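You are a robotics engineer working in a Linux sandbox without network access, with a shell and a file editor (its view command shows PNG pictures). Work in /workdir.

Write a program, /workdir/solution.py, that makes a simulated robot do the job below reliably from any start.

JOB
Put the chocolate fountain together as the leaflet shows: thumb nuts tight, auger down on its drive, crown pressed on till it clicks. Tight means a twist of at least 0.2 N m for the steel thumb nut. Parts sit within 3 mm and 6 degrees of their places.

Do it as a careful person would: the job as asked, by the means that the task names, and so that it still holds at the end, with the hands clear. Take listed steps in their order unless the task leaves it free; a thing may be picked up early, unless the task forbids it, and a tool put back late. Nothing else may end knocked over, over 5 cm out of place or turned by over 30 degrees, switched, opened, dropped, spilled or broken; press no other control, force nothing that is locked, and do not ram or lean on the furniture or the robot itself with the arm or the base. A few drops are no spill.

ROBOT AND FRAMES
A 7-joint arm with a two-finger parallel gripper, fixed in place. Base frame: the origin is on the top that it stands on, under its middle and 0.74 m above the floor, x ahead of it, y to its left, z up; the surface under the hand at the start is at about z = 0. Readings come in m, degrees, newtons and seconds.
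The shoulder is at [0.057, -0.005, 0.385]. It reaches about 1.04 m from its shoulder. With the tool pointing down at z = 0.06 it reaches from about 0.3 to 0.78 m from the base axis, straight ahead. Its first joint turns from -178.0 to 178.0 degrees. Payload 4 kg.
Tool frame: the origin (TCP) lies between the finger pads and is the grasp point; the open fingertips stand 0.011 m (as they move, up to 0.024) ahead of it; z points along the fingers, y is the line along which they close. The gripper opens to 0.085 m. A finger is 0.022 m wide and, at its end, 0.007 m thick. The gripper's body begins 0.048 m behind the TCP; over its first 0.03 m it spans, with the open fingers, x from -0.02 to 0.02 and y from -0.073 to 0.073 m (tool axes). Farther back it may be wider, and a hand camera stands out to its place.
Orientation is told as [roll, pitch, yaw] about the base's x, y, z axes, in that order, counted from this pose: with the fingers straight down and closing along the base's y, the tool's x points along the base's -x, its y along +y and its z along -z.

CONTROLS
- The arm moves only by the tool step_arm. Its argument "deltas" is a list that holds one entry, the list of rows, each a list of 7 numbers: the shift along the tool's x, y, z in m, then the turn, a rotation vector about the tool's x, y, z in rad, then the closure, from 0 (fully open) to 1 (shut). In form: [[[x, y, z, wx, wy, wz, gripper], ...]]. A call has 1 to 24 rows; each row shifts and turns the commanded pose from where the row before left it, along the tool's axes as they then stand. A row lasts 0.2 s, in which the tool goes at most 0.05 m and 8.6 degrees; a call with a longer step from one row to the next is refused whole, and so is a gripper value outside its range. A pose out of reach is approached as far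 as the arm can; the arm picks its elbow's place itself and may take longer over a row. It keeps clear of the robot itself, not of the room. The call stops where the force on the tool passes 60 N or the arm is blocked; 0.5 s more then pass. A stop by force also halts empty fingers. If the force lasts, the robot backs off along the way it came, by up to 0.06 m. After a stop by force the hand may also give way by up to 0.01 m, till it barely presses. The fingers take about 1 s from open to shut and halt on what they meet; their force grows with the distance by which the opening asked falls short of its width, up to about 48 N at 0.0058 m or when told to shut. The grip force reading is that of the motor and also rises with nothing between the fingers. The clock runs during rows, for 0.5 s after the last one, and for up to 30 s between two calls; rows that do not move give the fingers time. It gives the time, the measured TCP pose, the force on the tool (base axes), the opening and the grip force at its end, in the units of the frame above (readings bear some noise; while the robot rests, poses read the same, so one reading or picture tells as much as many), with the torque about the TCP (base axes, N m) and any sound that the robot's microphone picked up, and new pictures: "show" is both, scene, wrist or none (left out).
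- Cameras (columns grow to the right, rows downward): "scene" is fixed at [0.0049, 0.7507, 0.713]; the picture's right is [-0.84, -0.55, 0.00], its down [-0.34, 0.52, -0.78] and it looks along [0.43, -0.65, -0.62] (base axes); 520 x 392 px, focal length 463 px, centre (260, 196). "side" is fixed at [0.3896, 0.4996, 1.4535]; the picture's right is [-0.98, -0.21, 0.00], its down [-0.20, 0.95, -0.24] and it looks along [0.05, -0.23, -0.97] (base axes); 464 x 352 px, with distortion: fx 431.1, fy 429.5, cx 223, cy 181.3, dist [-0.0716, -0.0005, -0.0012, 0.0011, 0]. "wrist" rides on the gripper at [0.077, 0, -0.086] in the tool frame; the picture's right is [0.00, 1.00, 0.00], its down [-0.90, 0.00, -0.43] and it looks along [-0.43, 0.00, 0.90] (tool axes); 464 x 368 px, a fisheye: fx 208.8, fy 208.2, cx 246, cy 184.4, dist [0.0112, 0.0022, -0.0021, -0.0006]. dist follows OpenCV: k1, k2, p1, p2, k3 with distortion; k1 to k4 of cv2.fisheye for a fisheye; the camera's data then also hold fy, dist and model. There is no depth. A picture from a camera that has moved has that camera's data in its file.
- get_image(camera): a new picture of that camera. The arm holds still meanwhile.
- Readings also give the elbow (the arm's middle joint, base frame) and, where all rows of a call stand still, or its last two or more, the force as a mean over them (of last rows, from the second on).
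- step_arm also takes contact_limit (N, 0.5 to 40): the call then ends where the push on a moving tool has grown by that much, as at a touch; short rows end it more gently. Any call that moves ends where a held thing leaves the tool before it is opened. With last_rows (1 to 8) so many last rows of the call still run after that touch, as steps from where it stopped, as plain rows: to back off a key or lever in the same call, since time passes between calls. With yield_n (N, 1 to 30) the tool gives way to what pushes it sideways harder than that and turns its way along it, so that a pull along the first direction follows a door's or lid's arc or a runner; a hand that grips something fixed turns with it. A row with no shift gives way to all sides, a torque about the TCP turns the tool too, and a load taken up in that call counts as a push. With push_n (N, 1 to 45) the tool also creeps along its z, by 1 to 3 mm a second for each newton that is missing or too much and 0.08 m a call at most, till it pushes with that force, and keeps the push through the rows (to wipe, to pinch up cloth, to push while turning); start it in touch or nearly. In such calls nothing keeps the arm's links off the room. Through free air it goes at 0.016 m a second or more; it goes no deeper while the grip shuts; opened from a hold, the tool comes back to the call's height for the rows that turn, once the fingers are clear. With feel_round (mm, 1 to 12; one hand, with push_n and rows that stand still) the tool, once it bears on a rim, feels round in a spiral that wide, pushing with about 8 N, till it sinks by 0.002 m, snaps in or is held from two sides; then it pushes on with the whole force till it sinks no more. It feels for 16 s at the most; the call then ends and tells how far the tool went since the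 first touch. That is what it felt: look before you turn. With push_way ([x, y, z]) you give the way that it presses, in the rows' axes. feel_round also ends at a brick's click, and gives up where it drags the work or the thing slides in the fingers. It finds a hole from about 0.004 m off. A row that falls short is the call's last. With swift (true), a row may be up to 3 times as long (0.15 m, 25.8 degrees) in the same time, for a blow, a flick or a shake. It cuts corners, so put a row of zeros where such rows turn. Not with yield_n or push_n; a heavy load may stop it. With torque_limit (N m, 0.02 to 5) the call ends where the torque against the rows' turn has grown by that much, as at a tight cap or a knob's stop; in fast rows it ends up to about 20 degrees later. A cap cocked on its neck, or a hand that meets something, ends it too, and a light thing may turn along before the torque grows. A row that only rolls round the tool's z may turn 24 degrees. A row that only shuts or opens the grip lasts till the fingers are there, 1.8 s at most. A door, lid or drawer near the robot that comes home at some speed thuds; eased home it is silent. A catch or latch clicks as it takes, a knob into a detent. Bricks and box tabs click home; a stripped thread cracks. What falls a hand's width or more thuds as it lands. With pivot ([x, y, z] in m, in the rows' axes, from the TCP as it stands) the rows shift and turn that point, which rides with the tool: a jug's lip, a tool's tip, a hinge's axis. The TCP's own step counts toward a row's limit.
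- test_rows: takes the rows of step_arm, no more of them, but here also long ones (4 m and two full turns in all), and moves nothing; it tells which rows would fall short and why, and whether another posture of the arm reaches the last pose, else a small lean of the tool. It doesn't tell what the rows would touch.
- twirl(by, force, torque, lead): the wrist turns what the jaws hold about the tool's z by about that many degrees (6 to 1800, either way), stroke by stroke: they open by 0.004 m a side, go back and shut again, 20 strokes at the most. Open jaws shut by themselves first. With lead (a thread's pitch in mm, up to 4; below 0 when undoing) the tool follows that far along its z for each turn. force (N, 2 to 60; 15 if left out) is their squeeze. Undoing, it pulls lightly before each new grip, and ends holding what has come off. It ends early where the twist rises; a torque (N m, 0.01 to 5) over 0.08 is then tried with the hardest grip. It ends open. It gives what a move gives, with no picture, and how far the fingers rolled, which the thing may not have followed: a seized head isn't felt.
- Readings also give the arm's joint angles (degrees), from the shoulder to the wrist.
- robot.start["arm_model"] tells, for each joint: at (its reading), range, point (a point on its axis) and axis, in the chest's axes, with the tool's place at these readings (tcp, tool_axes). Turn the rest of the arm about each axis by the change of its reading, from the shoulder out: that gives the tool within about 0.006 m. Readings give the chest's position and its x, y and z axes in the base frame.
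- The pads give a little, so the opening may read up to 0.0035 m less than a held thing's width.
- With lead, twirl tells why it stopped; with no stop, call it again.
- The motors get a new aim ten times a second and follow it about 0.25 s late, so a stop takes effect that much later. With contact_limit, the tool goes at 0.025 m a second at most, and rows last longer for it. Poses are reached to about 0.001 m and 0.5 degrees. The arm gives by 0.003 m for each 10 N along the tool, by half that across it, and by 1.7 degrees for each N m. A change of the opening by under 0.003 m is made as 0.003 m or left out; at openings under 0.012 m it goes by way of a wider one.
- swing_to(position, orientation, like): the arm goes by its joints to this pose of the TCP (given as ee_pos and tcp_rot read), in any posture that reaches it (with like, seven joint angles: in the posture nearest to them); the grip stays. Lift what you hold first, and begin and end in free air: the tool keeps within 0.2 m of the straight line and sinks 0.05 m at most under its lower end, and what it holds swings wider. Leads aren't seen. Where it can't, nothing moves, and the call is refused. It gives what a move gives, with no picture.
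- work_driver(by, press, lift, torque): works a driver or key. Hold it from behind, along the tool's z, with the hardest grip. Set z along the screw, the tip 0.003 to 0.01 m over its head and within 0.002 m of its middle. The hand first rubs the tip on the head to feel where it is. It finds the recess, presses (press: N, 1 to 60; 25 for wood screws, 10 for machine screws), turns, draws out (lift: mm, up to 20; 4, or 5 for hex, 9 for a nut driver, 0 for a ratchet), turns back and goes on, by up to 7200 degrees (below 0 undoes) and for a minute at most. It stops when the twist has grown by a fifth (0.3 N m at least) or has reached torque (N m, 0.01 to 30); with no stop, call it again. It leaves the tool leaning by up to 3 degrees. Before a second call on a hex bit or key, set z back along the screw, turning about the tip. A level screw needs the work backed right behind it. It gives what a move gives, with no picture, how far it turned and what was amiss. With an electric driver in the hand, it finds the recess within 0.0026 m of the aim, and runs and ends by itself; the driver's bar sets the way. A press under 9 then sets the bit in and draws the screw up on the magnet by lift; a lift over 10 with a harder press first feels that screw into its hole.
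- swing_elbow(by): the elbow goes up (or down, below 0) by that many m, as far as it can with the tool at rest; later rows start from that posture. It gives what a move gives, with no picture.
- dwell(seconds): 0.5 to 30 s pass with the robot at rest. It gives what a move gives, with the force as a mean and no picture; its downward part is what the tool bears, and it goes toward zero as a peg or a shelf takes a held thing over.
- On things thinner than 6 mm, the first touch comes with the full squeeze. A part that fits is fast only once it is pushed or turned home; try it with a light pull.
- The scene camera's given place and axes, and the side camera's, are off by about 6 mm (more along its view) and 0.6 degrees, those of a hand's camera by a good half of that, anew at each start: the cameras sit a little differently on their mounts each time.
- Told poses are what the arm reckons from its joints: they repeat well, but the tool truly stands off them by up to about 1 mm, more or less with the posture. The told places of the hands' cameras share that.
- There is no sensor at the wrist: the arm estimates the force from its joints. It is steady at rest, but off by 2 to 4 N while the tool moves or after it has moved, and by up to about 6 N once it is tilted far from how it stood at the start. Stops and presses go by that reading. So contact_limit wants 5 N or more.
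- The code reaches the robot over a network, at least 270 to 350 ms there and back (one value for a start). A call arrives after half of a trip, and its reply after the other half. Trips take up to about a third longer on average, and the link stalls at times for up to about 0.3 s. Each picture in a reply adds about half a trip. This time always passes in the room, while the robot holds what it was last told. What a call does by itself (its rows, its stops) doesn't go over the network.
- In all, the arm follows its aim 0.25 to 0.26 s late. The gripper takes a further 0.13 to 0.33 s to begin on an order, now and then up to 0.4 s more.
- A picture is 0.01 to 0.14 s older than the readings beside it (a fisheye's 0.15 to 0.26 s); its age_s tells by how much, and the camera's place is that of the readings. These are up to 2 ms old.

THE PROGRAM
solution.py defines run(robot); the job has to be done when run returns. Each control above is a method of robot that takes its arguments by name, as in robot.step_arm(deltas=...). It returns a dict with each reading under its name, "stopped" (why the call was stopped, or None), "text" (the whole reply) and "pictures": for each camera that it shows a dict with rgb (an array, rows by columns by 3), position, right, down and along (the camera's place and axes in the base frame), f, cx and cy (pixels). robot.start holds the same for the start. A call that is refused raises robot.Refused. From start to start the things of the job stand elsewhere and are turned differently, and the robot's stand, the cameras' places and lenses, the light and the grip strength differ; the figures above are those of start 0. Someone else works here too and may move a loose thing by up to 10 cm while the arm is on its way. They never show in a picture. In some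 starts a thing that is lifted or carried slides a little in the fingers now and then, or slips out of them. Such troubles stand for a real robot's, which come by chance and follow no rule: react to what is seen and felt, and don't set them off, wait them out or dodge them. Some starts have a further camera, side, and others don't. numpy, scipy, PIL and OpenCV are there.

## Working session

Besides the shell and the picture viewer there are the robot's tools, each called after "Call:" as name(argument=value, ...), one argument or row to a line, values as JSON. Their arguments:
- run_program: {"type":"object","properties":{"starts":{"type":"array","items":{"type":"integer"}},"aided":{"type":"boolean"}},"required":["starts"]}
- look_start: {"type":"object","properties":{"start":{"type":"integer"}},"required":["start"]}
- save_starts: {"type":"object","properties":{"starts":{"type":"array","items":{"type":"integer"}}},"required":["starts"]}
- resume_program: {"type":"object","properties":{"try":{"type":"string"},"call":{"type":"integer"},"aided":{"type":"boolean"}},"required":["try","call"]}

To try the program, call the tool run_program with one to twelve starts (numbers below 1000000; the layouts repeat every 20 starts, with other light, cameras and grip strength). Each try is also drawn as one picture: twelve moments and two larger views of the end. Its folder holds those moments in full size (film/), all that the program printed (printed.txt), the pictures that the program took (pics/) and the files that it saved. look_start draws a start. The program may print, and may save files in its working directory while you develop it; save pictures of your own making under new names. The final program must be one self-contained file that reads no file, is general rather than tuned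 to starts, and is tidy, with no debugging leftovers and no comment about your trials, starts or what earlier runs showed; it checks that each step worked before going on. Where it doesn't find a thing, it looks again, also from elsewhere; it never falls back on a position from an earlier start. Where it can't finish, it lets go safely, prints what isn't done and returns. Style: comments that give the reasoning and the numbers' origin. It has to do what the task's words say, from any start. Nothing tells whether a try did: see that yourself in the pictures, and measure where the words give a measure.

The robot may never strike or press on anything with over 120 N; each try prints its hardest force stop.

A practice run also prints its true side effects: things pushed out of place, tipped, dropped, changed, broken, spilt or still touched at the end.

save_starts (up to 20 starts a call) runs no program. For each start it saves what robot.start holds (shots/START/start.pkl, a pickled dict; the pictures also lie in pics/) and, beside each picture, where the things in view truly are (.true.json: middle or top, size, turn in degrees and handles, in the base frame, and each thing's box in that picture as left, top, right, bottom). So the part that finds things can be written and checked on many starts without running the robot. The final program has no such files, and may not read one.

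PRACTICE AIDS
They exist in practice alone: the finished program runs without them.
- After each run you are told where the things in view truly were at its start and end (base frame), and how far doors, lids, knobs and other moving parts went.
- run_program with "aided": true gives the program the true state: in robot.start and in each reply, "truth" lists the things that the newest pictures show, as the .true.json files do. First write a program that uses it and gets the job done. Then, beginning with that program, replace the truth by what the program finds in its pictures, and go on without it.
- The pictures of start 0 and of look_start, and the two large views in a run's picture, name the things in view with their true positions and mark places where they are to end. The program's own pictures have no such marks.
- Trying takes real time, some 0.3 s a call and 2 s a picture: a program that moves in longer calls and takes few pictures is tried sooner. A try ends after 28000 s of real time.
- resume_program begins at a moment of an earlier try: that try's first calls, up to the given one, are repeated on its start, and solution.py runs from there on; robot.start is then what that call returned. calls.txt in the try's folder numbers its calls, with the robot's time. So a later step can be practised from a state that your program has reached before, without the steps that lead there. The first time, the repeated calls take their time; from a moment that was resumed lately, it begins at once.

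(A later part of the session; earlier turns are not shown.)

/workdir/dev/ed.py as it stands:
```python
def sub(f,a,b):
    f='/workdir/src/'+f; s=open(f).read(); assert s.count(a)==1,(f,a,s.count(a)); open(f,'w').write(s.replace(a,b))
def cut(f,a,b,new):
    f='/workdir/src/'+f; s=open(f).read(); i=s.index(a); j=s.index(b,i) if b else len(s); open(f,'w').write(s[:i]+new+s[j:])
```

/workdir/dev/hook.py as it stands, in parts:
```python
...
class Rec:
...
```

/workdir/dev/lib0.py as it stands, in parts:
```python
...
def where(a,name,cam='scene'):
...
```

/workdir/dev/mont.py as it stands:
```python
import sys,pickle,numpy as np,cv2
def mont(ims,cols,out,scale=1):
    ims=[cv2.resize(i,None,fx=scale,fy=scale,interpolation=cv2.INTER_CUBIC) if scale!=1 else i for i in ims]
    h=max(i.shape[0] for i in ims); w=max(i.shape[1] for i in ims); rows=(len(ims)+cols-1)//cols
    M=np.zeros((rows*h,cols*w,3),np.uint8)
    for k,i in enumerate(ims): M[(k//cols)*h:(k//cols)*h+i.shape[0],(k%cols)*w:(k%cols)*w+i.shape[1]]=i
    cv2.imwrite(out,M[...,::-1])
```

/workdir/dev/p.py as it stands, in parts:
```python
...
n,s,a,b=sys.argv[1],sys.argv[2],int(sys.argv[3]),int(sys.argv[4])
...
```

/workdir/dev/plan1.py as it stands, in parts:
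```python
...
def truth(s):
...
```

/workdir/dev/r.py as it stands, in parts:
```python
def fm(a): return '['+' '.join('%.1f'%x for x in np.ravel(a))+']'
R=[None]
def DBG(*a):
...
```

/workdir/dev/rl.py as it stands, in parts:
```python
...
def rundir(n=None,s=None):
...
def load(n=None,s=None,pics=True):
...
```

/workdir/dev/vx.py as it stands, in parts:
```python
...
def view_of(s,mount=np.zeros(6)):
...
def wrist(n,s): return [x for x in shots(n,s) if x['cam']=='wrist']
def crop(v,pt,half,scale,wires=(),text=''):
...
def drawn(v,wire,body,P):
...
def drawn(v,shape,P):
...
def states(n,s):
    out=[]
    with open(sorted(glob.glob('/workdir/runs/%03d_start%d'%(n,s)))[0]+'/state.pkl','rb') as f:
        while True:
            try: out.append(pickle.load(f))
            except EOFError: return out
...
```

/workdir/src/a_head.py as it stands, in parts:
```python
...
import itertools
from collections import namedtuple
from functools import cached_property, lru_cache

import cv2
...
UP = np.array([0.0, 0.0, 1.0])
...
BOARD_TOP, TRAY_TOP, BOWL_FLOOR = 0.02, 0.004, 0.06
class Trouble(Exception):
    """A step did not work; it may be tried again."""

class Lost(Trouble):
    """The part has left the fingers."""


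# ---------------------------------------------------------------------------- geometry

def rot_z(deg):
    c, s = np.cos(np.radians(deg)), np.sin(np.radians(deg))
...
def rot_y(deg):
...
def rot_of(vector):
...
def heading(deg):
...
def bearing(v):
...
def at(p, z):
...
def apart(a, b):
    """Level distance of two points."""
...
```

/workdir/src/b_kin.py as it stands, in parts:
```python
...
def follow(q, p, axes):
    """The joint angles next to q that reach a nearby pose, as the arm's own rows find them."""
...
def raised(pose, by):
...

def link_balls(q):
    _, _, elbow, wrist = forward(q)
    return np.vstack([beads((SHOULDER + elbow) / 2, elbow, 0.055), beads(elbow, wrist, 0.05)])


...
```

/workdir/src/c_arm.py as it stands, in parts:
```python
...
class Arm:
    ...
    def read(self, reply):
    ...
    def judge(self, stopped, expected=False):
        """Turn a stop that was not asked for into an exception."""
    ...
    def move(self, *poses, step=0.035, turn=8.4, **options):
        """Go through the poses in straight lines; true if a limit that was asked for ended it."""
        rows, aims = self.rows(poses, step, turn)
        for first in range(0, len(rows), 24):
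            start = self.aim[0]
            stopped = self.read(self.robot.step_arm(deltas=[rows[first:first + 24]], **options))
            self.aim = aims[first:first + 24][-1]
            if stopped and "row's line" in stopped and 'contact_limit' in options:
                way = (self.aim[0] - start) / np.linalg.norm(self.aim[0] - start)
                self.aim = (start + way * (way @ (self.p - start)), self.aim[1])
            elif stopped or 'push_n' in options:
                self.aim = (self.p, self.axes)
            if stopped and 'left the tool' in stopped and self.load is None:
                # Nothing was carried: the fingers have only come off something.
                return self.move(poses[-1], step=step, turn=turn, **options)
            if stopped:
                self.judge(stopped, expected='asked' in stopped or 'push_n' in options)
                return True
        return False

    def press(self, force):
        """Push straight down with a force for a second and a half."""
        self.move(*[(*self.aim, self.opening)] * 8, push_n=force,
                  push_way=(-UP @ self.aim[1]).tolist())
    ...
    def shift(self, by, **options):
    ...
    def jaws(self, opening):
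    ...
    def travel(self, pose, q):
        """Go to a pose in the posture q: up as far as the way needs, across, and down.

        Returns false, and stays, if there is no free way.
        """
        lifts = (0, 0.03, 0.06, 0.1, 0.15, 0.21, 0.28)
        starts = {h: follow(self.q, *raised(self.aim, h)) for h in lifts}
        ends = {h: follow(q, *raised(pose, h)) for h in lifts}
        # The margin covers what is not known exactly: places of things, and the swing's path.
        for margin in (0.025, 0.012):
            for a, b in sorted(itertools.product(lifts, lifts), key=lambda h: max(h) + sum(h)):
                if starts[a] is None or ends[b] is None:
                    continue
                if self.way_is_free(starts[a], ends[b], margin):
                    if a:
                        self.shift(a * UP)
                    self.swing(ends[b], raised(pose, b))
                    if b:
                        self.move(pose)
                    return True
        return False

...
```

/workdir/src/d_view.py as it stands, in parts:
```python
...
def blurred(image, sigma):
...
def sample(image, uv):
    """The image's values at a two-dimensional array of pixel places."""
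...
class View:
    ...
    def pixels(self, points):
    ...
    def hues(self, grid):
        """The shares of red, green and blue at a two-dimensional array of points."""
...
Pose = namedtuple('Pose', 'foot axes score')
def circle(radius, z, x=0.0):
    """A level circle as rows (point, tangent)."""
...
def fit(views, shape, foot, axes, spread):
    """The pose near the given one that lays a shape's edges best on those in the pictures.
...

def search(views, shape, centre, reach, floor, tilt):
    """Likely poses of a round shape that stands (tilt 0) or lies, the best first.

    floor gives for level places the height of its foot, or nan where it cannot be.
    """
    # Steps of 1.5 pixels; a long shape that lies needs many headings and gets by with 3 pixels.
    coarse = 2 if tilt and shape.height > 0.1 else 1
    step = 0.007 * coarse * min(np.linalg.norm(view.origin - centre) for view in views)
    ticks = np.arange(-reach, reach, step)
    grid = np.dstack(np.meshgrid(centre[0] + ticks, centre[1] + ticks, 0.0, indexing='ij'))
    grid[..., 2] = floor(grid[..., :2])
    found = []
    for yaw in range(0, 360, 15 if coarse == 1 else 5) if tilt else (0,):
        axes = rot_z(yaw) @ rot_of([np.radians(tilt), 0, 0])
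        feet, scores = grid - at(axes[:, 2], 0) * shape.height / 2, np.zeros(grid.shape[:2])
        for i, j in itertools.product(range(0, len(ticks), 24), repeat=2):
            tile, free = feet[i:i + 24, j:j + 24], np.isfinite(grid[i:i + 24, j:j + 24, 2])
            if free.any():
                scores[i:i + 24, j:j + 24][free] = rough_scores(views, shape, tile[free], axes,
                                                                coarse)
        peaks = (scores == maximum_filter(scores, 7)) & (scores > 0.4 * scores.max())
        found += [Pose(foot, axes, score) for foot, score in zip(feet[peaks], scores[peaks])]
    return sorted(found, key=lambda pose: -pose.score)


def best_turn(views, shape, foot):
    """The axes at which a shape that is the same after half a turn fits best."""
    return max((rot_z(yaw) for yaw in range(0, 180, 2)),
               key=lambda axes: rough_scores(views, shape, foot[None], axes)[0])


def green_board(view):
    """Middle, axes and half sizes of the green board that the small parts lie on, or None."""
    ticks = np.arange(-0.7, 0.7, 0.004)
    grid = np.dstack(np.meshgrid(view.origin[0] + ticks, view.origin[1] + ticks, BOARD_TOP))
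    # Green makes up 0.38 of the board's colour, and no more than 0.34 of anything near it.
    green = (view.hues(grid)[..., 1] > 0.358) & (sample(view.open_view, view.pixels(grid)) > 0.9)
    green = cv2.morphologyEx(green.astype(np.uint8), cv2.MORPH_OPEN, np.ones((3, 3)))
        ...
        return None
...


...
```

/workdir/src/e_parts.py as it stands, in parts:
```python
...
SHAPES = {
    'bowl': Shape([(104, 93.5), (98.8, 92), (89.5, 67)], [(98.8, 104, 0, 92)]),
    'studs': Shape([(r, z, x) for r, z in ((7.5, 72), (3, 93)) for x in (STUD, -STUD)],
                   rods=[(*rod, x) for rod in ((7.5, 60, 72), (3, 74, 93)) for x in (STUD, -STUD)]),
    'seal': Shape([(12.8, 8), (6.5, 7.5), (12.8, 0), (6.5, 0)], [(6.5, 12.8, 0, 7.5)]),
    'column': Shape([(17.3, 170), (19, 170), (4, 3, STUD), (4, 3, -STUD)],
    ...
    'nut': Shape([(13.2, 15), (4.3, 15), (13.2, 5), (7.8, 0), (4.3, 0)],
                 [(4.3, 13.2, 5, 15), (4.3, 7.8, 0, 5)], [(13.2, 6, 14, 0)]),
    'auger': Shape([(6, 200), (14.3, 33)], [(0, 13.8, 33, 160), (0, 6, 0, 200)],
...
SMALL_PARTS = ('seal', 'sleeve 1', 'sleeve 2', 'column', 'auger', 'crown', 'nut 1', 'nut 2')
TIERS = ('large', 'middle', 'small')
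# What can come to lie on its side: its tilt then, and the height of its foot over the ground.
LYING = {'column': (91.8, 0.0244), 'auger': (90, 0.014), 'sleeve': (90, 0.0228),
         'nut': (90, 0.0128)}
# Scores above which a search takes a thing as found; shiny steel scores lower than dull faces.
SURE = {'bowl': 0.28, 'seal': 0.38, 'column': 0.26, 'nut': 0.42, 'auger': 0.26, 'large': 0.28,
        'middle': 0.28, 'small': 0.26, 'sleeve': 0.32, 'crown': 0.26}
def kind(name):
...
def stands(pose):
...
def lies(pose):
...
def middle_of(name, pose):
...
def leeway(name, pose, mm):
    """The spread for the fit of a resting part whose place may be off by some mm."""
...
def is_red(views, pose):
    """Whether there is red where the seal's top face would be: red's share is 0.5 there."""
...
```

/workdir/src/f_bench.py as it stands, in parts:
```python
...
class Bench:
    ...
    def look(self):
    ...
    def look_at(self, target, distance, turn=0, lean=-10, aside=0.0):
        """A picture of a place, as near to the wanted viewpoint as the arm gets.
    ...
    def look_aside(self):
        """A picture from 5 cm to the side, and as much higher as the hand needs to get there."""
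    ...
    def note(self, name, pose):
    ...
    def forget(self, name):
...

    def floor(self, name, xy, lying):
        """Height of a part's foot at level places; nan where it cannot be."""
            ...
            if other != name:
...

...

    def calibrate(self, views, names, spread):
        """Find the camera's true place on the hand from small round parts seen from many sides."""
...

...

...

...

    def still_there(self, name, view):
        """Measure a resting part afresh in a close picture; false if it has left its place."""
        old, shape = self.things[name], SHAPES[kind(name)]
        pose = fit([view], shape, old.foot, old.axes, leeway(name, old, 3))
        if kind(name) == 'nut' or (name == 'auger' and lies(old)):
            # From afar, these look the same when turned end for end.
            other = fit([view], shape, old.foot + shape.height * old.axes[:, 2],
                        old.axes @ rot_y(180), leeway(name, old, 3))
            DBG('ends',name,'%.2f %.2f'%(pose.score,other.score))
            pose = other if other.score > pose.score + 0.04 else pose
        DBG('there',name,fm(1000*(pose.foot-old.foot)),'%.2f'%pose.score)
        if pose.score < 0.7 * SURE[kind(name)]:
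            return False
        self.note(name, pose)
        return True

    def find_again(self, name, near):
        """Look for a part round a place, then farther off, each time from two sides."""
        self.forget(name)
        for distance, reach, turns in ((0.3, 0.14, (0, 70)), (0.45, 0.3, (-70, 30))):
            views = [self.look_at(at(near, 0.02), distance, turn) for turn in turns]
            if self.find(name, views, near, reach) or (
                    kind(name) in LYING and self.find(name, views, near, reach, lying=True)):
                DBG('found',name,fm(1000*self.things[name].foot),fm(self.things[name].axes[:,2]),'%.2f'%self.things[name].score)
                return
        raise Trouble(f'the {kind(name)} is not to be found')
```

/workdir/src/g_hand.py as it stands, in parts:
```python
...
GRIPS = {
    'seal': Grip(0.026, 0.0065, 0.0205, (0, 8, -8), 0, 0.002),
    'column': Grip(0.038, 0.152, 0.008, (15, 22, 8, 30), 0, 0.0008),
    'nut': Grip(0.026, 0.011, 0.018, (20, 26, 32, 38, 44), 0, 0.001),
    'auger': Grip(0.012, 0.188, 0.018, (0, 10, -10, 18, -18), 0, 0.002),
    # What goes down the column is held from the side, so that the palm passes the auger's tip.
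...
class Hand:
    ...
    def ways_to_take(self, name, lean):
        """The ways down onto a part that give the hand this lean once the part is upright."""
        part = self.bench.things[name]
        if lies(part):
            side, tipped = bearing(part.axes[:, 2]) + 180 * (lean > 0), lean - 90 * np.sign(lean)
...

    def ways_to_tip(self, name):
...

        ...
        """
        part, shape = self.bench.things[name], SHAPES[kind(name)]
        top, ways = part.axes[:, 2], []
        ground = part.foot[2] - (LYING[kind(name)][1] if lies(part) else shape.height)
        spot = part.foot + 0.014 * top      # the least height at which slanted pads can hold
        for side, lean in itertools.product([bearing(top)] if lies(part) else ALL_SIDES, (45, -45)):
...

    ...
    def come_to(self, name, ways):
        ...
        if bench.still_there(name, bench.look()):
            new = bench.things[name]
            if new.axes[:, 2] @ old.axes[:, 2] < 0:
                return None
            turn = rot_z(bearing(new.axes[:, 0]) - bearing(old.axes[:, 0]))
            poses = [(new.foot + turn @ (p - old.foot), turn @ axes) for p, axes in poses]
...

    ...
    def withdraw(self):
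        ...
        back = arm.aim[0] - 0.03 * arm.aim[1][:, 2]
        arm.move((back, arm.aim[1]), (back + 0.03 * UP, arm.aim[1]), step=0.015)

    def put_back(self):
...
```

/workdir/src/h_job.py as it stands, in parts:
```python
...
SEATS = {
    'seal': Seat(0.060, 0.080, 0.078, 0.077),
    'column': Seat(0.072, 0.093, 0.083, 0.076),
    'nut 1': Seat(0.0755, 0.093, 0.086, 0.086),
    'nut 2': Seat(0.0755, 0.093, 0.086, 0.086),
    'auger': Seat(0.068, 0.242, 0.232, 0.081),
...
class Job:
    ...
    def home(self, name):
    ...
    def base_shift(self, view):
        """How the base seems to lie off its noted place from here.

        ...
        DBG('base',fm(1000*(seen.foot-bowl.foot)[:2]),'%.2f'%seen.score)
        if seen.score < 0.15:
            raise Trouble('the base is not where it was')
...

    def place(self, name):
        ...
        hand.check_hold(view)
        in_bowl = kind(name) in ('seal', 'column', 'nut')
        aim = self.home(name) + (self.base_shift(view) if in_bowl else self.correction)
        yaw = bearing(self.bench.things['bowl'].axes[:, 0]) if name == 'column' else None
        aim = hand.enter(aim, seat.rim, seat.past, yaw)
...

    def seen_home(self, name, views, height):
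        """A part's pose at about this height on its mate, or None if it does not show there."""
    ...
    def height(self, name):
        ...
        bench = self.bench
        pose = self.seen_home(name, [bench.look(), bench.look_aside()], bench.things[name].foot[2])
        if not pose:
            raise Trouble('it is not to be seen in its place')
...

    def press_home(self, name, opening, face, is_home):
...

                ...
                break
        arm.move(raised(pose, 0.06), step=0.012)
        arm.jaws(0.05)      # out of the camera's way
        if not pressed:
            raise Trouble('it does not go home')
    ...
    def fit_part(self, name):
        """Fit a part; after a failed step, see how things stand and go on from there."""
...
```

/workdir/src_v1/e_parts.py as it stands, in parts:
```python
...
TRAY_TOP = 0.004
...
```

```bash
cd /workdir && python3 dev/p.py 23 51 136 136 600 | cut -c150-800; cp -r src src_v2; cat > /tmp/e1.py <<'E'
exec(open('/workdir/dev/ed.py').read())
sub('a_head.py','''class Lost(Trouble):
    """The part has left the fingers."""
''','''class Lost(Trouble):
    """The part has left the fingers."""


class OutOfReach(Trouble):
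    """The arm has stopped short of a pose."""
''')
sub('a_head.py','from collections import namedtuple\n','from collections import namedtuple\nfrom contextlib import suppress\n')
sub('c_arm.py','''                self.judge(stopped, expected='asked' in stopped or 'push_n' in options)
                return True
        return False
''','''                self.judge(stopped, expected='asked' in stopped or 'push_n' in options)
                return True
            if 'out of reach' in self.reply['text'] and np.abs(self.p - self.aim[0]).max() > 0.003:
                self.aim = (self.p, self.axes)
                raise OutOfReach('the arm does not reach that far')
        return False
''')
sub('c_arm.py','''        lifts = (0, 0.03, 0.06, 0.1, 0.15, 0.21, 0.28)
        starts = {h: follow(self.q, *raised(self.aim, h)) for h in lifts}
        ends = {h: follow(q, *raised(pose, h)) for h in lifts}
''','''        starts, ends = ways_up(self.q, self.aim), ways_up(q, pose)
''')
sub('c_arm.py','''            for a, b in sorted(itertools.product(lifts, lifts), key=lambda h: max(h) + sum(h)):
                if starts[a] is None or ends[b] is None:
                    continue
''','''            for a, b in sorted(itertools.product(starts, ends), key=lambda h: max(h) + sum(h)):
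''')
sub('b_kin.py','''def link_balls(q):''','''def ways_up(q, pose):
    """The joint angles at heights straight above a pose, as far up as the arm can follow."""
    found = {}
    for height in (0, 0.03, 0.06, 0.1, 0.15, 0.21, 0.28):
        q = follow(q, *raised(pose, height))
        if q is None:
            break
        found[height] = q
    return found


def link_balls(q):''')
sub('g_hand.py','''        arm.move((back, arm.aim[1]), (back + 0.03 * UP, arm.aim[1]), step=0.015)
''','''        with suppress(OutOfReach):      # the next way is planned from where the hand got to
            arm.move((back, arm.aim[1]), (back + 0.03 * UP, arm.aim[1]), step=0.015)
''')
sub('h_job.py','''        arm.move(raised(pose, 0.06), step=0.012)
        arm.jaws(0.05)      # out of the camera's way
''','''        arm.shift(0.065 * UP, step=0.012)
        arm.aim = (arm.p, arm.axes)     # the push has taken the aim deeper than the hand
        arm.jaws(0.05)                  # out of the camera's way
''')
# --- search
sub('d_view.py','''def search(views, shape, centre, reach, floor, tilt):
    """Likely poses of a round shape that stands (tilt 0) or lies, the best first.
''','''def level_grid(centre, reach, step, z):
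    ticks = np.arange(-reach, reach, step)
    return np.dstack(np.meshgrid(centre[0] + ticks, centre[1] + ticks, z, indexing='ij'))


def search(views, shape, centre, reach, floor, tilt):
    """Likely poses of a round shape that stands or lies at a tilt, the best first.
''')
sub('d_view.py','''    ticks = np.arange(-reach, reach, step)
    grid = np.dstack(np.meshgrid(centre[0] + ticks, centre[1] + ticks, 0.0, indexing='ij'))
    grid[..., 2] = floor(grid[..., :2])
''','''    grid = level_grid(centre, reach, step, 0.0)
    grid[..., 2] = floor(grid[..., :2])
''')
sub('d_view.py','''5) if tilt else (0,):''','''5) if tilt % 180 else (0,):''')
sub('d_view.py','''range(0, len(ticks), 24), repeat=2)''','''range(0, len(grid), 24), repeat=2)''')
sub('d_view.py','''    ticks = np.arange(-0.7, 0.7, 0.004)
    grid = np.dstack(np.meshgrid(view.origin[0] + ticks, view.origin[1] + ticks, BOARD_TOP))
''','''    grid = level_grid(view.origin, 0.7, 0.004, BOARD_TOP)
''')
sub('d_view.py','''def best_turn(views''','''def odd_spots(views, grid, radius):
    """For a grid of 2 mm, how much each place is unlike the ground all round it, in every view.

    From afar, a small part that has fallen over is just such a spot.
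    """
    size, spots = radius / 0.002, []
    around = [np.round((size + 5) * heading(a)[:2]).astype(int) for a in range(0, 360, 30)]
    for view in views:
        uv = view.pixels(grid)
        plan = blurred(np.log(sample(view.rgb, uv) + 20), 0.4 * size)
        unlike = np.min([np.linalg.norm(plan - np.roll(plan, by, (0, 1)), axis=2)
                         for by in around], axis=0)
        # Its glints and shades lie differently in each view.
        spots.append(maximum_filter(unlike * (sample(view.open_view, uv) > 0.9), int(size)))
    return blurred(np.min(spots, axis=0), 0.3 * size)


def best_turn(views''')
E
python3 /tmp/e1.py; cat > dev/t1.py <<'E'
from vx import *
ims=[]
for run,s,ns in ((23,40,(251,253)),(23,40,(255,257)),(23,46,(294,296,297,298,299,300)),(23,46,(302,304))):
    st=states(run,s)[-1]; mount=st[3]; board=st[6]
    V=[view_of(x,mount) for x in wrist(run,s) if x['n'] in ns][-2:]
    c=np.array([t for t in V[0].truth if t['k']=='nut' and t['tilt']>45][0]['centre'])
    g=level_grid(c,.2,.002,0.)
    middle,axes,half=board
    g[...,2]=np.where((np.abs((g[...,:2]-middle[:2])@axes[:2,:2])<half).all(-1),.02,0)+.012
    S=odd_spots(V,g,.0132)
    pk=(S==maximum_filter(S,13))&(S>.03)
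    L=sorted(zip(S[pk],map(tuple,g[pk])),reverse=True)
    print(s,[v.n for v in V],[('%.2f'%a,int(1000*apart(p,c))) for a,p in L[:9]])
    ims+=[cv2.resize(np.clip(sample(v.rgb,v.pixels(g)),0,255).astype(np.uint8),(300,300)) for v in V]+[cv2.resize(np.dstack([np.clip(S*600,0,255)]*3).astype(np.uint8),(300,300))]
mont(ims,6,'/workdir/v/a.png')
E
cd dev; python3 t1.py
```

```text
as the arm can: row 1 (row 1: joint 4 at its end (1 is at the shoulder); short by 0.006 m and 0.0 degrees)
40 [251, 253] [('0.68', 172), ('0.67', 192), ('0.65', 111), ('0.65', 114), ('0.46', 184), ('0.35', 170), ('0.32', 195), ('0.29', 190), ('0.29', 87)]
40 [255, 257] [('0.62', 114), ('0.62', 164), ('0.61', 128), ('0.60', 123), ('0.60', 115), ('0.59', 183), ('0.58', 162), ('0.35', 85), ('0.33', 274)]
46 [296, 299] [('0.68', 149), ('0.37', 160), ('0.34', 267), ('0.29', 198), ('0.28', 98), ('0.28', 116), ('0.26', 100), ('0.26', 8), ('0.25', 77)]
46 [302, 304] [('0.64', 172), ('0.63', 155), ('0.57', 164), ('0.41', 267), ('0.30', 157), ('0.24', 98), ('0.23', 84), ('0.22', 107), ('0.22', 104)]
```

View /workdir/v/a.png

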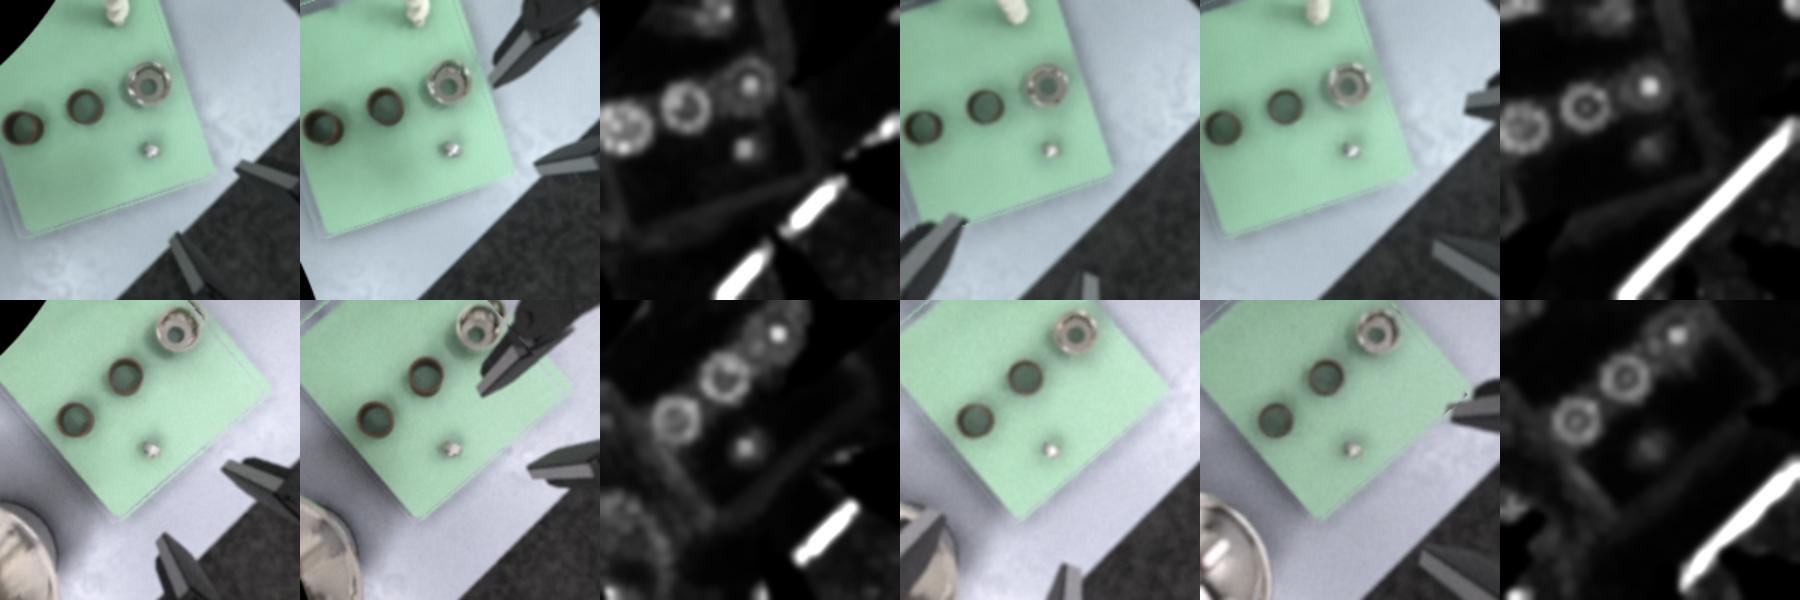

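```bash
cd /workdir && cat > /tmp/e1.py <<'E'
exec(open('/workdir/dev/ed.py').read())
cut('d_view.py','def odd_spots(','def best_turn(','''def odd_spots(views, grid, radius):
    """For a grid of 2 mm, how much each place is unlike the ground all round it, in every view.

    From afar, a small part that has fallen over is just such a spot.
    """
    size, spots = int(radius / 0.002) + 4, []
    ring = cv2.circle(np.zeros((2 * size + 1,) * 2, np.uint8), (size, size), size, 1)
    for view in views:
        uv = view.pixels(grid)
        plan = blurred(np.dstack([np.log(sample(view.rgb, uv).mean(axis=2) + 20),
                                  8 * view.hues(grid)]), 1.2)       # hues differ far less
        unlike = plan - np.clip(plan, cv2.erode(plan, ring), cv2.dilate(plan, ring))
        unlike = np.linalg.norm(unlike, axis=2) * (sample(view.open_view, uv) > 0.9)
        spots.append(blurred(unlike, 0.25 * size))      # glints lie differently in each view
    return np.min(spots, axis=0)


''')
E
python3 /tmp/e1.py; cd dev; sed -i 's/S\*600/S*1200/; s/S>.03/S>.005/' t1.py; python3 t1.py
```

```text
40 [251, 253] [('0.22', 2), ('0.18', 86), ('0.09', 191), ('0.08', 172), ('0.08', 193), ('0.06', 105), ('0.04', 184), ('0.01', 263), ('0.01', 199)]
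40 [255, 257] [('0.77', 281), ('0.20', 2), ('0.19', 86), ('0.07', 190), ('0.07', 174), ('0.05', 105), ('0.04', 198), ('0.03', 195), ('0.03', 190)]
46 [296, 299] [('0.20', 160), ('0.20', 2), ('0.07', 105), ('0.05', 108), ('0.03', 254), ('0.03', 273), ('0.02', 229), ('0.02', 138), ('0.02', 243)]
46 [302, 304] [('0.20', 2), ('0.19', 157), ('0.06', 103), ('0.05', 107), ('0.04', 194), ('0.04', 274), ('0.03', 202), ('0.01', 202), ('0.01', 216)]
```

View /workdir/v/a.png

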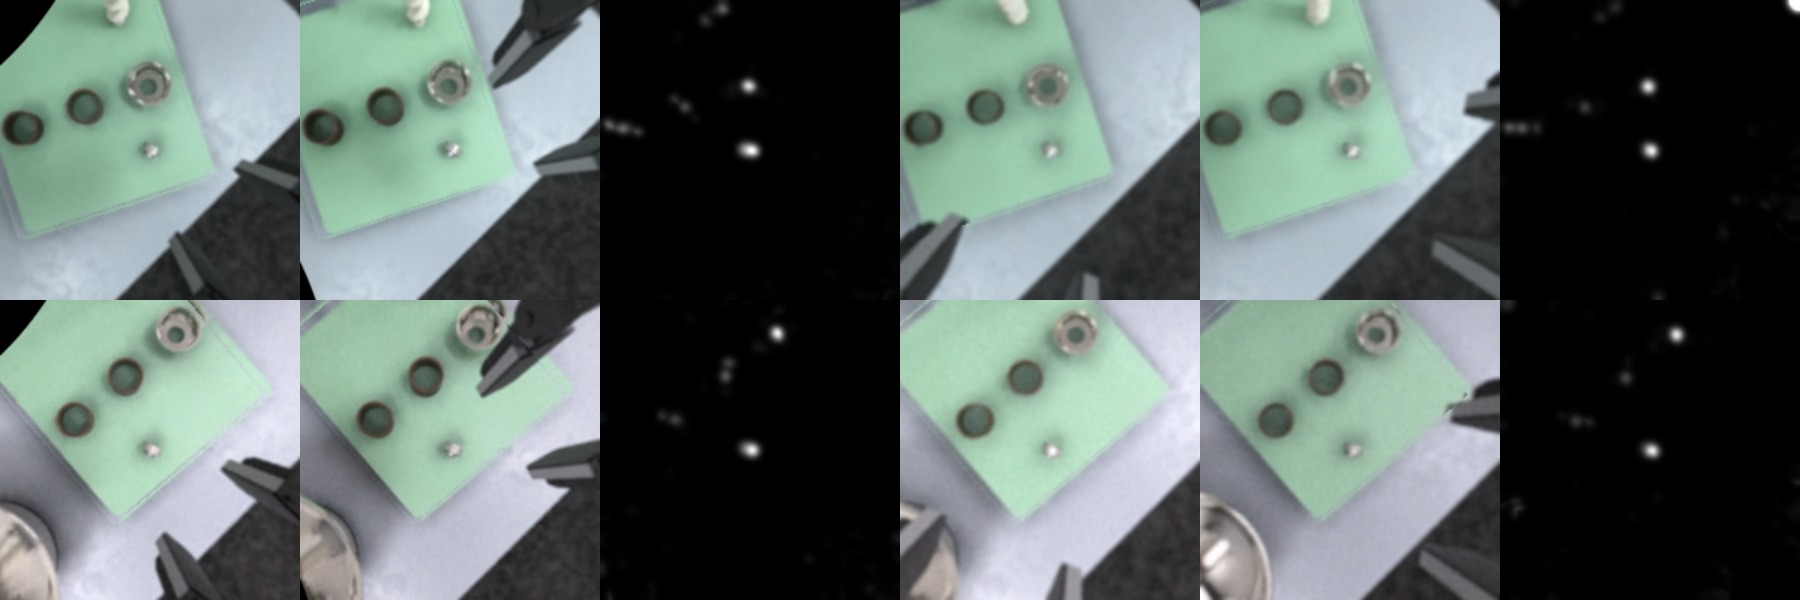

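```bash
cd /workdir && cat > /tmp/e1.py <<'E'
exec(open('/workdir/dev/ed.py').read())
cut('e_parts.py','# What can come to lie','# Scores above','''# How a part may rest once it has fallen over: its tilt, and the height of its foot over the ground.
FALLEN = {'column': {91.8: 0.0244}, 'auger': {90: 0.014}, 'sleeve': {90: 0.0228},
          'nut': {90: 0.0128, 180: 0.015}}
''')
sub('e_parts.py','''                 [(4.3, 13.2, 5, 15), (4.3, 7.8, 0, 5)], [(13.2, 6, 14, 0)]),''','''                 [(4.3, 13.2, 5, 15), (4.3, 7.8, 0, 5)], [(13.2, 6, 14, 0), (7.8, 1, 4, 0)]),''')
cut('f_bench.py','    def floor(','    def calibrate(','''    def floor(self, name, xy, tilt=0):
        """Height of a part's foot at level places; nan where it cannot be."""
        on_board, radius = self.on_board(xy), SHAPES[kind(name)].radius
        z = np.where(on_board, BOARD_TOP, TRAY_TOP if name in TIERS else 0)
        if name == 'auger' and not tilt:            # it stands only in its hole in the board
            z = np.where(on_board, 0.004, np.nan)
        for other, pose in self.things.items():
            off = np.linalg.norm(xy - middle_of(other, pose)[:2], axis=-1)
            if other != name:
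                z[off < SHAPES[kind(other)].radius + 0.7 * radius] = np.nan
            if other == 'bowl' and kind(name) in ('seal', 'nut') and self.high_views:
                z[(off > 0.03) & (off < 0.08)] = BOWL_FLOOR         # where one may have dropped
        return z + FALLEN[kind(name)][tilt] if tilt else z

    def sightings(self, name, views, centre, reach, tilt):
        """The poses at a tilt, round a place, in which a thing fits the pictures."""
        shape = SHAPES['lying column' if name == 'column' and tilt else kind(name)]
        any_turn = name == 'column' and not tilt
        for guess in search(views, SHAPES['tube'] if any_turn else shape, centre, reach,
                            lambda xy: self.floor(name, xy, tilt), tilt)[:16 if tilt % 180 else 8]:
            axes = best_turn(views, shape, guess.foot) if any_turn else guess.axes
            pose = fit(views, shape, guess.foot, axes, leeway(name, guess, 2.5))
            if pose.score > SURE[kind(name)] and is_red(views, pose) == (name == 'seal'):
                yield pose

    def find(self, name, views, centre, reach, tilts=(0,)):
        """Look for a thing round a place and note it; true if it is there."""
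        found = [pose for tilt in tilts for pose in self.sightings(name, views, centre, reach, tilt)]
        DBG('find',name,[(int(np.degrees(np.arccos(p.axes[2,2]))),int(bearing(p.axes[:,2])),round(p.score,2)) for p in sorted(found,key=lambda p:-p.score)[:20:3]]) if len(tilts)>1 or tilts[0] else 0
        if found:
            self.note(name, max(found, key=lambda pose: pose.score))
        return bool(found)

''')
cut('f_bench.py','    def still_there(',None,'''    def still_there(self, name, view):
        """Measure a resting part afresh in a close picture; false if it is not as it was noted."""
        old, shape = self.things[name], SHAPES[kind(name)]
        pose = fit([view], shape, old.foot, old.axes, leeway(name, old, 3))
        DBG('there',name,fm(1000*(pose.foot-old.foot)),'%.2f'%pose.score)
        if pose.score < 0.7 * SURE[kind(name)]:
            return False
        if kind(name) == 'nut' and stands(old):
            # From afar it looks the same upside down; from near, that scores 0.65 of the truth.
            other = fit([view], shape, old.foot + shape.height * UP, old.axes @ rot_y(180),
                        leeway(name, old, 3))
            DBG('ends',name,'%.2f %.2f'%(pose.score,other.score))
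            if other.score > 0.85 * pose.score:
                return False
        self.note(name, pose)
        return True

    def find_small(self, name, views, near, reach):
        """Go near the odd spots in the pictures to see if one is the part, and how it lies."""
        radius = SHAPES[kind(name)].radius
        grid = level_grid(near, reach + 2 * radius, 0.002, 0.0)
        floor = self.floor(name, grid[..., :2])
        grid[..., 2] = np.nan_to_num(floor, nan=BOARD_TOP) + 0.8 * radius
        odd = odd_spots(views, grid, radius)
        spots = ((odd == maximum_filter(odd, 15)) & (odd > 0.02) & np.isfinite(floor)
                 & (np.abs(grid - near)[..., :2].max(axis=2) < reach))
        DBG('spots',[(fm(1000*s),'%.2f'%o) for s,o in zip(grid[spots][np.argsort(-odd[spots])[:4]],-np.sort(-odd[spots]))])
        for spot in grid[spots][np.argsort(-odd[spots])[:3]]:
            with suppress(Trouble):     # a spot that the hand cannot get near to is passed over
                close = [self.look_at(spot, 0.16, turn, 10) for turn in (45, -45)]
                if self.find(name, close, spot, radius + 0.005, (0, *FALLEN.get(kind(name), ()))):
                    return True
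        return False

    def find_again(self, name, near):
        """Look for a thing round a place, then farther off, each time from two sides."""
        self.forget(name)
        shape, fallen = SHAPES[kind(name)], tuple(FALLEN.get(kind(name), ()))
        self.room.rings[name] = [(*near[:2], 0, 0.15, 0, BOARD_TOP + shape.height)]     # it may be anywhere
        for distance, reach, turns in ((0.3, 0.14, (0, 70)), (0.45, 0.3, (-70, 30))):
            views = [self.look_at(at(near, 0.02), distance, turn) for turn in turns]
            for other, pose in list(self.things.items()):       # a neighbour may have been moved
                if (self.on_board(pose.foot) and stands(pose) and apart(pose.foot, near) < 0.14
                        and fit(views, SHAPES[kind(other)], pose.foot, pose.axes,
                                leeway(other, pose, 2)).score < 0.7 * SURE[kind(other)]):
                    DBG('neighbour gone',other)
                    self.find(other, views, pose.foot, 0.12)
            found = kind(name) != 'nut' and self.find(name, views, near, reach)
            if not found and name in SMALL_PARTS:
                found = (self.find(name, views, near, reach, fallen) if shape.height > 0.1
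                         else self.find_small(name, views, near, reach))
            if found:
                DBG('found',name,fm(1000*self.things[name].foot),fm(self.things[name].axes[:,2]),'%.2f'%self.things[name].score)
                return
        raise Trouble(f'the {kind(name)} is not to be found')


''')
sub('g_hand.py','''        ground = part.foot[2] - (LYING[kind(name)][1] if lies(part) else shape.height)
''','''        ground = part.foot[2] - FALLEN[kind(name)][90 if lies(part) else 180]
''')
sub('g_hand.py','''        part, shape = self.bench.things[name], SHAPES[kind(name)]
        top, ways''','''        part = self.bench.things[name]
        top, ways''')
sub('g_hand.py','''            new = bench.things[name]
            if new.axes[:, 2] @ old.axes[:, 2] < 0:
                return None
''','''            new = bench.things[name]
''')
sub('h_job.py','''        if seen.score < 0.15:''','''        if seen.score < 0.25:''')
sub('h_job.py','''        in_bowl = kind(name) in ('seal', 'column', 'nut')
        aim = self.home(name) + (self.base_shift(view) if in_bowl else self.correction)
''','''        in_bowl = kind(name) in ('seal', 'column', 'nut')
        aim = self.home(name) + (self.base_shift(view) if in_bowl else self.correction)
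''')
sub('h_job.py','''        pose = self.seen_home(name, [bench.look(), bench.look_aside()], bench.things[name].foot[2])
''','''        views = [bench.look(), bench.look_aside()]
        self.base_shift(views[1])       # the part is in its place only if the base still is
        pose = self.seen_home(name, views, bench.things[name].foot[2])
''')
E
python3 /tmp/e1.py; grep -n LYING src/*.py | grep -v LYING_GRIPS; cat > dev/r_res.py <<'E'
# practice only: go on from a saved state.  RESUME = (run, start, part) is set by the builder
import base64
def run(robot):
    R[0]=Rec(robot); job=Job(R[0]); b=job.bench
    key=min(STATES,key=lambda k:np.linalg.norm(np.array(k)-robot.start['ee_pos']))
    n,name,things,b.mount,b.room.rings,b.room.blocks,b.board,job.done,job.correction,stop=pickle.loads(base64.b64decode(STATES[key]))
    b.things={k:Pose(*v) for k,v in things.items()}; b.high_views=[1]
    job.arm.opening=robot.start['finger_gap']; job.hand.grip=GRIPS[kind(name)]
    for name in SEATS:
        if name not in job.done:
            job.fit_part(name)
            if name==stop: break
E
cat > dev/mkres.py <<'E'
# mkres.py run,start,call,stop ... -> dev/_states.py
import sys,pickle,base64; sys.path.insert(0,'/workdir/dev')
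from rl import *
out={}
for a in sys.argv[1:]:
    n,s,c,stop=a.split(','); c=int(c); S=[]
    with open(rundir(n,s)+'/state.pkl','rb') as f:
        while True:
            try: S.append(pickle.load(f))
            except EOFError: break
    st=[x for x in S if x[0]<=c][-1]
    p=[e for e in load(n,s,False) if e[0]<=c and 'ee_pos' in e[3]][-1][3]['ee_pos']
    out[tuple(p)]=base64.b64encode(pickle.dumps((*st,stop))).decode(); print(a,st[1],p)
open('/workdir/dev/_states.py','w').write('STATES='+repr(out)+'\n')
E
python3 dev/mkres.py '23,40,249,nut 2' '23,46,256,nut 2'; sed -n 245,252p runs/023_start40/calls.txt | cut -c1-100; ./build.sh dev/hook.py dev/r.py dev/_states.py dev/r_res.py
```

```text
23,40,249,nut 2 nut 2 [0.2848, 0.3752, 0.1223]
23,46,256,nut 2 nut 2 [0.3075, 0.3824, 0.1664]
245 583.1 s step_arm
246 585.5 s step_arm
247 587.0 s step_arm
248 588.2 s step_arm
249 590.2 s step_arm
250 593.7 s swing_to
251 594.0 s get_image
252 597.3 s swing_to
```

Call:
resume_program(
  try="023_start40",
  call=249,
  aided=true,
)

```text
start 40: the program crashed; ended at 1330 s after 255 calls; force stops 0; side effects: none; picture: runs/024_start40/film.png
truly, at the start (base frame, m): chocolate fountain base middle [0.485, -0.026, 0.047], turned 127.0 degrees; shaft seal middle [0.368, 0.204, 0.024], turned 108.0 degrees; fountain column middle [0.168, 0.185, 0.105], turned 108.0 degrees; fountain auger middle [0.129, 0.304, 0.104], turned 108.0 degrees; large fountain tier middle [0.731, -0.268, 0.025], turned 133.0 degrees; spacer sleeve middle [0.282, 0.178, 0.032], turned 108.0 degrees; middle fountain tier middle [0.727, -0.112, 0.025], turned 133.0 degrees; spacer sleeve middle [0.254, 0.261, 0.032], turned 108.0 degrees; small fountain tier middle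 [0.856, -0.172, 0.025], turned 133.0 degrees; fountain crown middle [0.226, 0.345, 0.034], turned 108.0 degrees; steel thumb nut middle [0.342, 0.28, 0.028], turned 108.0 degrees; steel thumb nut middle [0.317, 0.356, 0.028], turned 108.0 degrees; fountain parts board middle [0.244, 0.258, 0.01], turned 108.0 degrees
truly, at the end (base frame, m): chocolate fountain base middle [0.485, -0.026, 0.047], turned 127.0 degrees; fountain column middle [0.486, -0.026, 0.157], turned 127.0 degrees; fountain auger middle [0.129, 0.304, 0.104], turned 108.0 degrees; large fountain tier middle [0.731, -0.268, 0.025], turned 133.0 degrees; spacer sleeve middle [0.282, 0.178, 0.032], turned 108.0 degrees; middle fountain tier middle [0.727, -0.112, 0.025], turned 133.0 degrees; spacer sleeve middle [0.254, 0.261, 0.032], turned 108.0 degrees; small fountain tier middle [0.856, -0.172, 0.025], turned 133.0 degrees; fountain crown middle [0.226, 0.345, 0.034], turned 108.0 degrees; steel thumb nut middle [0.516, -0.067, 0.083], turned 95.0 degrees; steel thumb nut middle [0.312, 0.348, 0.033], turned 60.0 degrees; fountain parts board middle [0.244, 0.258, 0.01], turned 108.0 degrees; fountain leaflet middle [0.361, -0.331, 0.133], turned 152.0 degrees; fountain tray middle [0.746, -0.185, 0.006], turned 133.0 degrees
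nut 2: not where it was, looking again
nut 2: the nut is not to be found
nut 2: the nut is not to be found
nut 2: the nut is not to be found
nut 2: the nut is not to be found
nut 2: the nut is not to be found
nut 2: the nut is not to be found
nut 2: the nut is not to be found
Traceback (most recent call last):
  File "solution.py", line 1755, in run
    job.fit_part(name)
    ~~~~~~~~~~~~^^^^^^
  File "solution.py", line 1740, in _fit2
    _fit(self,name)
    ~~~~^^^^^^^^^^^
  File "solution.py", line 1694, in fit_part
    raise trouble
  File "solution.py", line 1684, in fit_part
    if not (trouble and self.locate(name)):
                        ~~~~~~~~~~~^^^^^^
  File "solution.py", line 1671, in locate
    bench.find_again(name, last)
    ~~~~~~~~~~~~~~~~^^^^^^^^^^^^
  File "solution.py", line 1118, in find_again
    raise Trouble(f'the {kind(name)} is not to be found')
<run_path>.Trouble: the nut is not to be found
```

Call:
resume_program(
  try="023_start46",
  call=256,
  aided=true,
)

```text
start 46: the program crashed; ended at 1558 s after 343 calls; force stops 0; side effects: none; picture: runs/025_start46/film.png
truly, at the start (base frame, m): chocolate fountain base middle [0.458, 0.157, 0.047], turned 33.0 degrees; shaft seal middle [0.343, 0.316, 0.024], turned 131.0 degrees; fountain column middle [0.165, 0.224, 0.105], turned 131.0 degrees; fountain auger middle [0.084, 0.319, 0.104], turned 131.0 degrees; large fountain tier middle [0.685, -0.141, 0.025], turned 139.0 degrees; spacer sleeve middle [0.273, 0.259, 0.032], turned 131.0 degrees; middle fountain tier middle [0.663, 0.014, 0.025], turned 139.0 degrees; spacer sleeve middle [0.216, 0.326, 0.032], turned 131.0 degrees; small fountain tier middle [0.799, -0.032, 0.025], turned 139.0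 degrees; fountain crown middle [0.158, 0.393, 0.034], turned 131.0 degrees; steel thumb nut middle [0.291, 0.377, 0.028], turned 131.0 degrees; steel thumb nut middle [0.239, 0.438, 0.028], turned 131.0 degrees; fountain tray middle [0.69, -0.056, 0.006], turned 139.0 degrees
truly, at the end (base frame, m): chocolate fountain base middle [0.458, 0.157, 0.047], turned 33.0 degrees; shaft seal middle [0.459, 0.158, 0.064], turned 95.0 degrees; fountain column middle [0.459, 0.158, 0.157], turned 33.0 degrees; fountain auger middle [0.084, 0.319, 0.104], turned 131.0 degrees; large fountain tier middle [0.685, -0.141, 0.025], turned 139.0 degrees; spacer sleeve middle [0.273, 0.259, 0.032], turned 131.0 degrees; middle fountain tier middle [0.663, 0.014, 0.025], turned 139.0 degrees; spacer sleeve middle [0.216, 0.326, 0.032], turned 131.0 degrees; small fountain tier middle [0.799, -0.032, 0.025], turned 139.0 degrees; fountain crown middle [0.158, 0.393, 0.034], turned 131.0 degrees; steel thumb nut middle [0.312, 0.359, 0.033], turned 61.0 degrees; steel thumb nut middle [0.502, 0.186, 0.083], turned 135.0 degrees; fountain parts board middle [0.208, 0.32, 0.01], turned 131.0 degrees; fountain tray middle [0.69, -0.056, 0.006], turned 139.0 degrees; fountain leaflet middle [0.403, -0.255, 0.133], turned 128.0 degrees
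nut 2: not where it was, looking again
nut 2: it has fallen over, turning it up
nut 2: the nut is not to be found
nut 2: the nut is not to be found
nut 2: the nut is not to be found
nut 2: the nut is not to be found
nut 2: the nut is not to be found
nut 2: the nut is not to be found
nut 2: the nut is not to be found
Traceback (most recent call last):
  File "solution.py", line 1755, in run
    job.fit_part(name)
    ~~~~~~~~~~~~^^^^^^
  File "solution.py", line 1740, in _fit2
    _fit(self,name)
    ~~~~^^^^^^^^^^^
  File "solution.py", line 1694, in fit_part
    raise trouble
  File "solution.py", line 1684, in fit_part
    if not (trouble and self.locate(name)):
                        ~~~~~~~~~~~^^^^^^
  File "solution.py", line 1671, in locate
    bench.find_again(name, last)
    ~~~~~~~~~~~~~~~~^^^^^^^^^^^^
  File "solution.py", line 1118, in find_again
    raise Trouble(f'the {kind(name)} is not to be found')
<run_path>.Trouble: the nut is not to be found
```

```bash
cd /workdir; head -24 runs/024_start40/dbg.txt | cut -c1-220; echo; head -30 runs/025_start46/dbg.txt | cut -c1-220
```

```text
0 == nut 2 590.2
5 there nut 2 [-0.6 -0.4 0.0] 0.13
10 spots [('[311.6 349.7 30.6]', '0.21')]
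14 find nut 2 []
18 spots [('[311.6 349.7 30.6]', '0.19')]
22 find nut 2 []
22 TROUBLE the nut is not to be found
32 base moved [0.3 0.2] turn 0.8 0.52
39 spots [('[313.5 352.9 30.6]', '0.18')]
43 find nut 2 []
47 spots [('[313.5 348.9 30.6]', '0.18'), ('[131.5 280.9 30.6]', '0.05')]
51 find nut 2 []
59 find nut 2 []
59 TROUBLE the nut is not to be found
71 base moved [-0.0 -0.4] turn -0.1 0.53
77 spots [('[313.5 350.9 30.6]', '0.18')]
81 find nut 2 []
85 spots [('[313.5 348.9 30.6]', '0.19'), ('[131.5 280.9 30.6]', '0.05'), ('[433.5 18.9 70.6]', '0.03')]
89 find nut 2 []
94 find nut 2 []
101 find nut 2 []
101 TROUBLE the nut is not to be found
111 base moved [-0.1 0.4] turn 0.2 0.54
117 spots [('[313.5 352.9 30.6]', '0.18')]

0 == nut 2 593.1
3 there nut 2 [2.1 -0.4 0.0] 0.04
8 spots [('[318.2 357.8 30.6]', '0.15')]
12 find nut 2 []
16 spots [('[318.2 355.8 30.6]', '0.12'), ('[74.2 233.8 10.6]', '0.02'), ('[400.2 535.8 10.6]', '0.02')]
20 find nut 2 [(180, -90, 0.49)]
20 found nut 2 [318.3 356.5 35.0] [0.0 -0.0 -1.0] 0.49
25 there nut 2 [-0.7 0.3 0.0] 0.61
28 there nut 2 [-0.2 0.3 0.0] 0.35
41 spots [('[311.9 360.1 30.6]', '0.21')]
45 find nut 2 []
49 spots [('[311.9 360.1 30.6]', '0.19'), ('[415.9 526.1 10.6]', '0.03'), ('[71.9 236.1 10.6]', '0.02'), ('[91.9 294.1 30.6]', '0.02')]
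53 find nut 2 []
59 find nut 2 []
64 find nut 2 []
64 TROUBLE the nut is not to be found
76 base moved [0.1 0.2] turn -0.1 0.53
82 spots [('[316.3 363.5 30.6]', '0.07')]
86 find nut 2 []
90 spots [('[312.3 361.5 30.6]', '0.18'), ('[476.3 197.5 70.6]', '0.08'), ('[416.3 159.5 70.6]', '0.08'), ('[88.3 295.5 30.6]', '0.04')]
94 find nut 2 []
102 find nut 2 []
112 find nut 2 []
112 TROUBLE the nut is not to be found
123 base moved [0.1 -0.1] turn 0.3 0.55
129 spots [('[312.3 361.5 30.6]', '0.20')]
134 find nut 2 []
138 spots [('[312.3 361.5 30.6]', '0.19'), ('[418.3 159.5 70.6]', '0.07'), ('[476.3 195.5 70.6]', '0.06'), ('[88.3 295.5 30.6]', '0.05')]
142 find nut 2 []
151 find nut 2 []
```

```bash
cd /workdir; cat > dev/t1.py <<'E'
from vx import *
ims=[]
for run,s,prs in ((24,40,((12,14),(20,22),(41,43))),(25,46,((10,12),(18,20),(43,45),(51,53)))):
    mount=states(23,s)[-1][3]; W={x['n']:x for x in wrist(run,s)}
    for pr in prs:
        V=[view_of(W[n],mount) for n in pr if n in W]
        t=[t for t in V[0].truth if t['k']=='nut' and t['tilt']>45][0]; c=np.array(t['centre']); res=[]
        for yaw in range(0,360,15):
            ax=rot_z(yaw)@rot_of([np.radians(t['tilt']),0,0]); f=c-ax[:,2]*.0075
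            res.append(fit(V,SHAPES['nut'],f,ax,(1,.3,1,0,5,0)))
            if t['tilt']>150: break
        best=max(res,key=lambda p:p.score)
        print(s,pr,t['tilt'],'%.2f'%best.score,fm(best.axes[:,2]),['%.2f'%np.linalg.norm(v.origin-c) for v in V],' '.join('%d'%(100*p.score) for p in res))
        for v in V:
            d=np.linalg.norm(v.origin-c); h=int(4.5/d); sc=130/h
            ims+= [crop(v,c,h,sc,(),str(v.n)),crop(v,c,h,sc,[(drawn(v,SHAPES['nut'],best),(255,0,0))])]
ims=[cv2.resize(i,(230,230)) for i in ims]
mont(ims,8,'/workdir/v/a.png')
E
cd dev && python3 t1.py | cut -c1-300
```

```text
40 (12, 14) 90 0.31 [ -0.9   0.5   0.0] ['0.16', '0.16'] 13 8 11 14 12 14 11 13 13 13 13 11 11 12 11 30 31 31 17 13 12 13 14 13
40 (20, 22) 90 0.29 [ -0.9   0.5   0.0] ['0.16', '0.16'] 12 9 11 10 10 15 13 13 13 14 13 12 10 10 9 28 29 29 15 14 14 14 14 13
40 (41, 43) 90 0.30 [ -0.9   0.5   0.0] ['0.15', '0.15'] 11 14 12 11 10 15 12 10 13 12 11 15 11 11 10 29 29 29 18 15 11 13 13 15
46 (10, 12) 180 0.46 [  0.0  -0.0  -1.0] ['0.16', '0.16'] 46
46 (18, 20) 180 0.51 [  0.0  -0.0  -1.0] ['0.16', '0.16'] 50
46 (43, 45) 90 0.27 [ -0.9   0.5   0.0] ['0.15', '0.16'] 10 7 11 10 11 14 11 11 11 11 11 13 8 9 10 26 27 26 16 11 9 13 13 11
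46 (51, 53) 90 0.28 [ -0.9   0.5   0.0] ['0.15', '0.16'] 11 9 10 10 11 13 9 12 12 11 11 9 8 8 9 26 27 27 14 11 10 12 13 10
```

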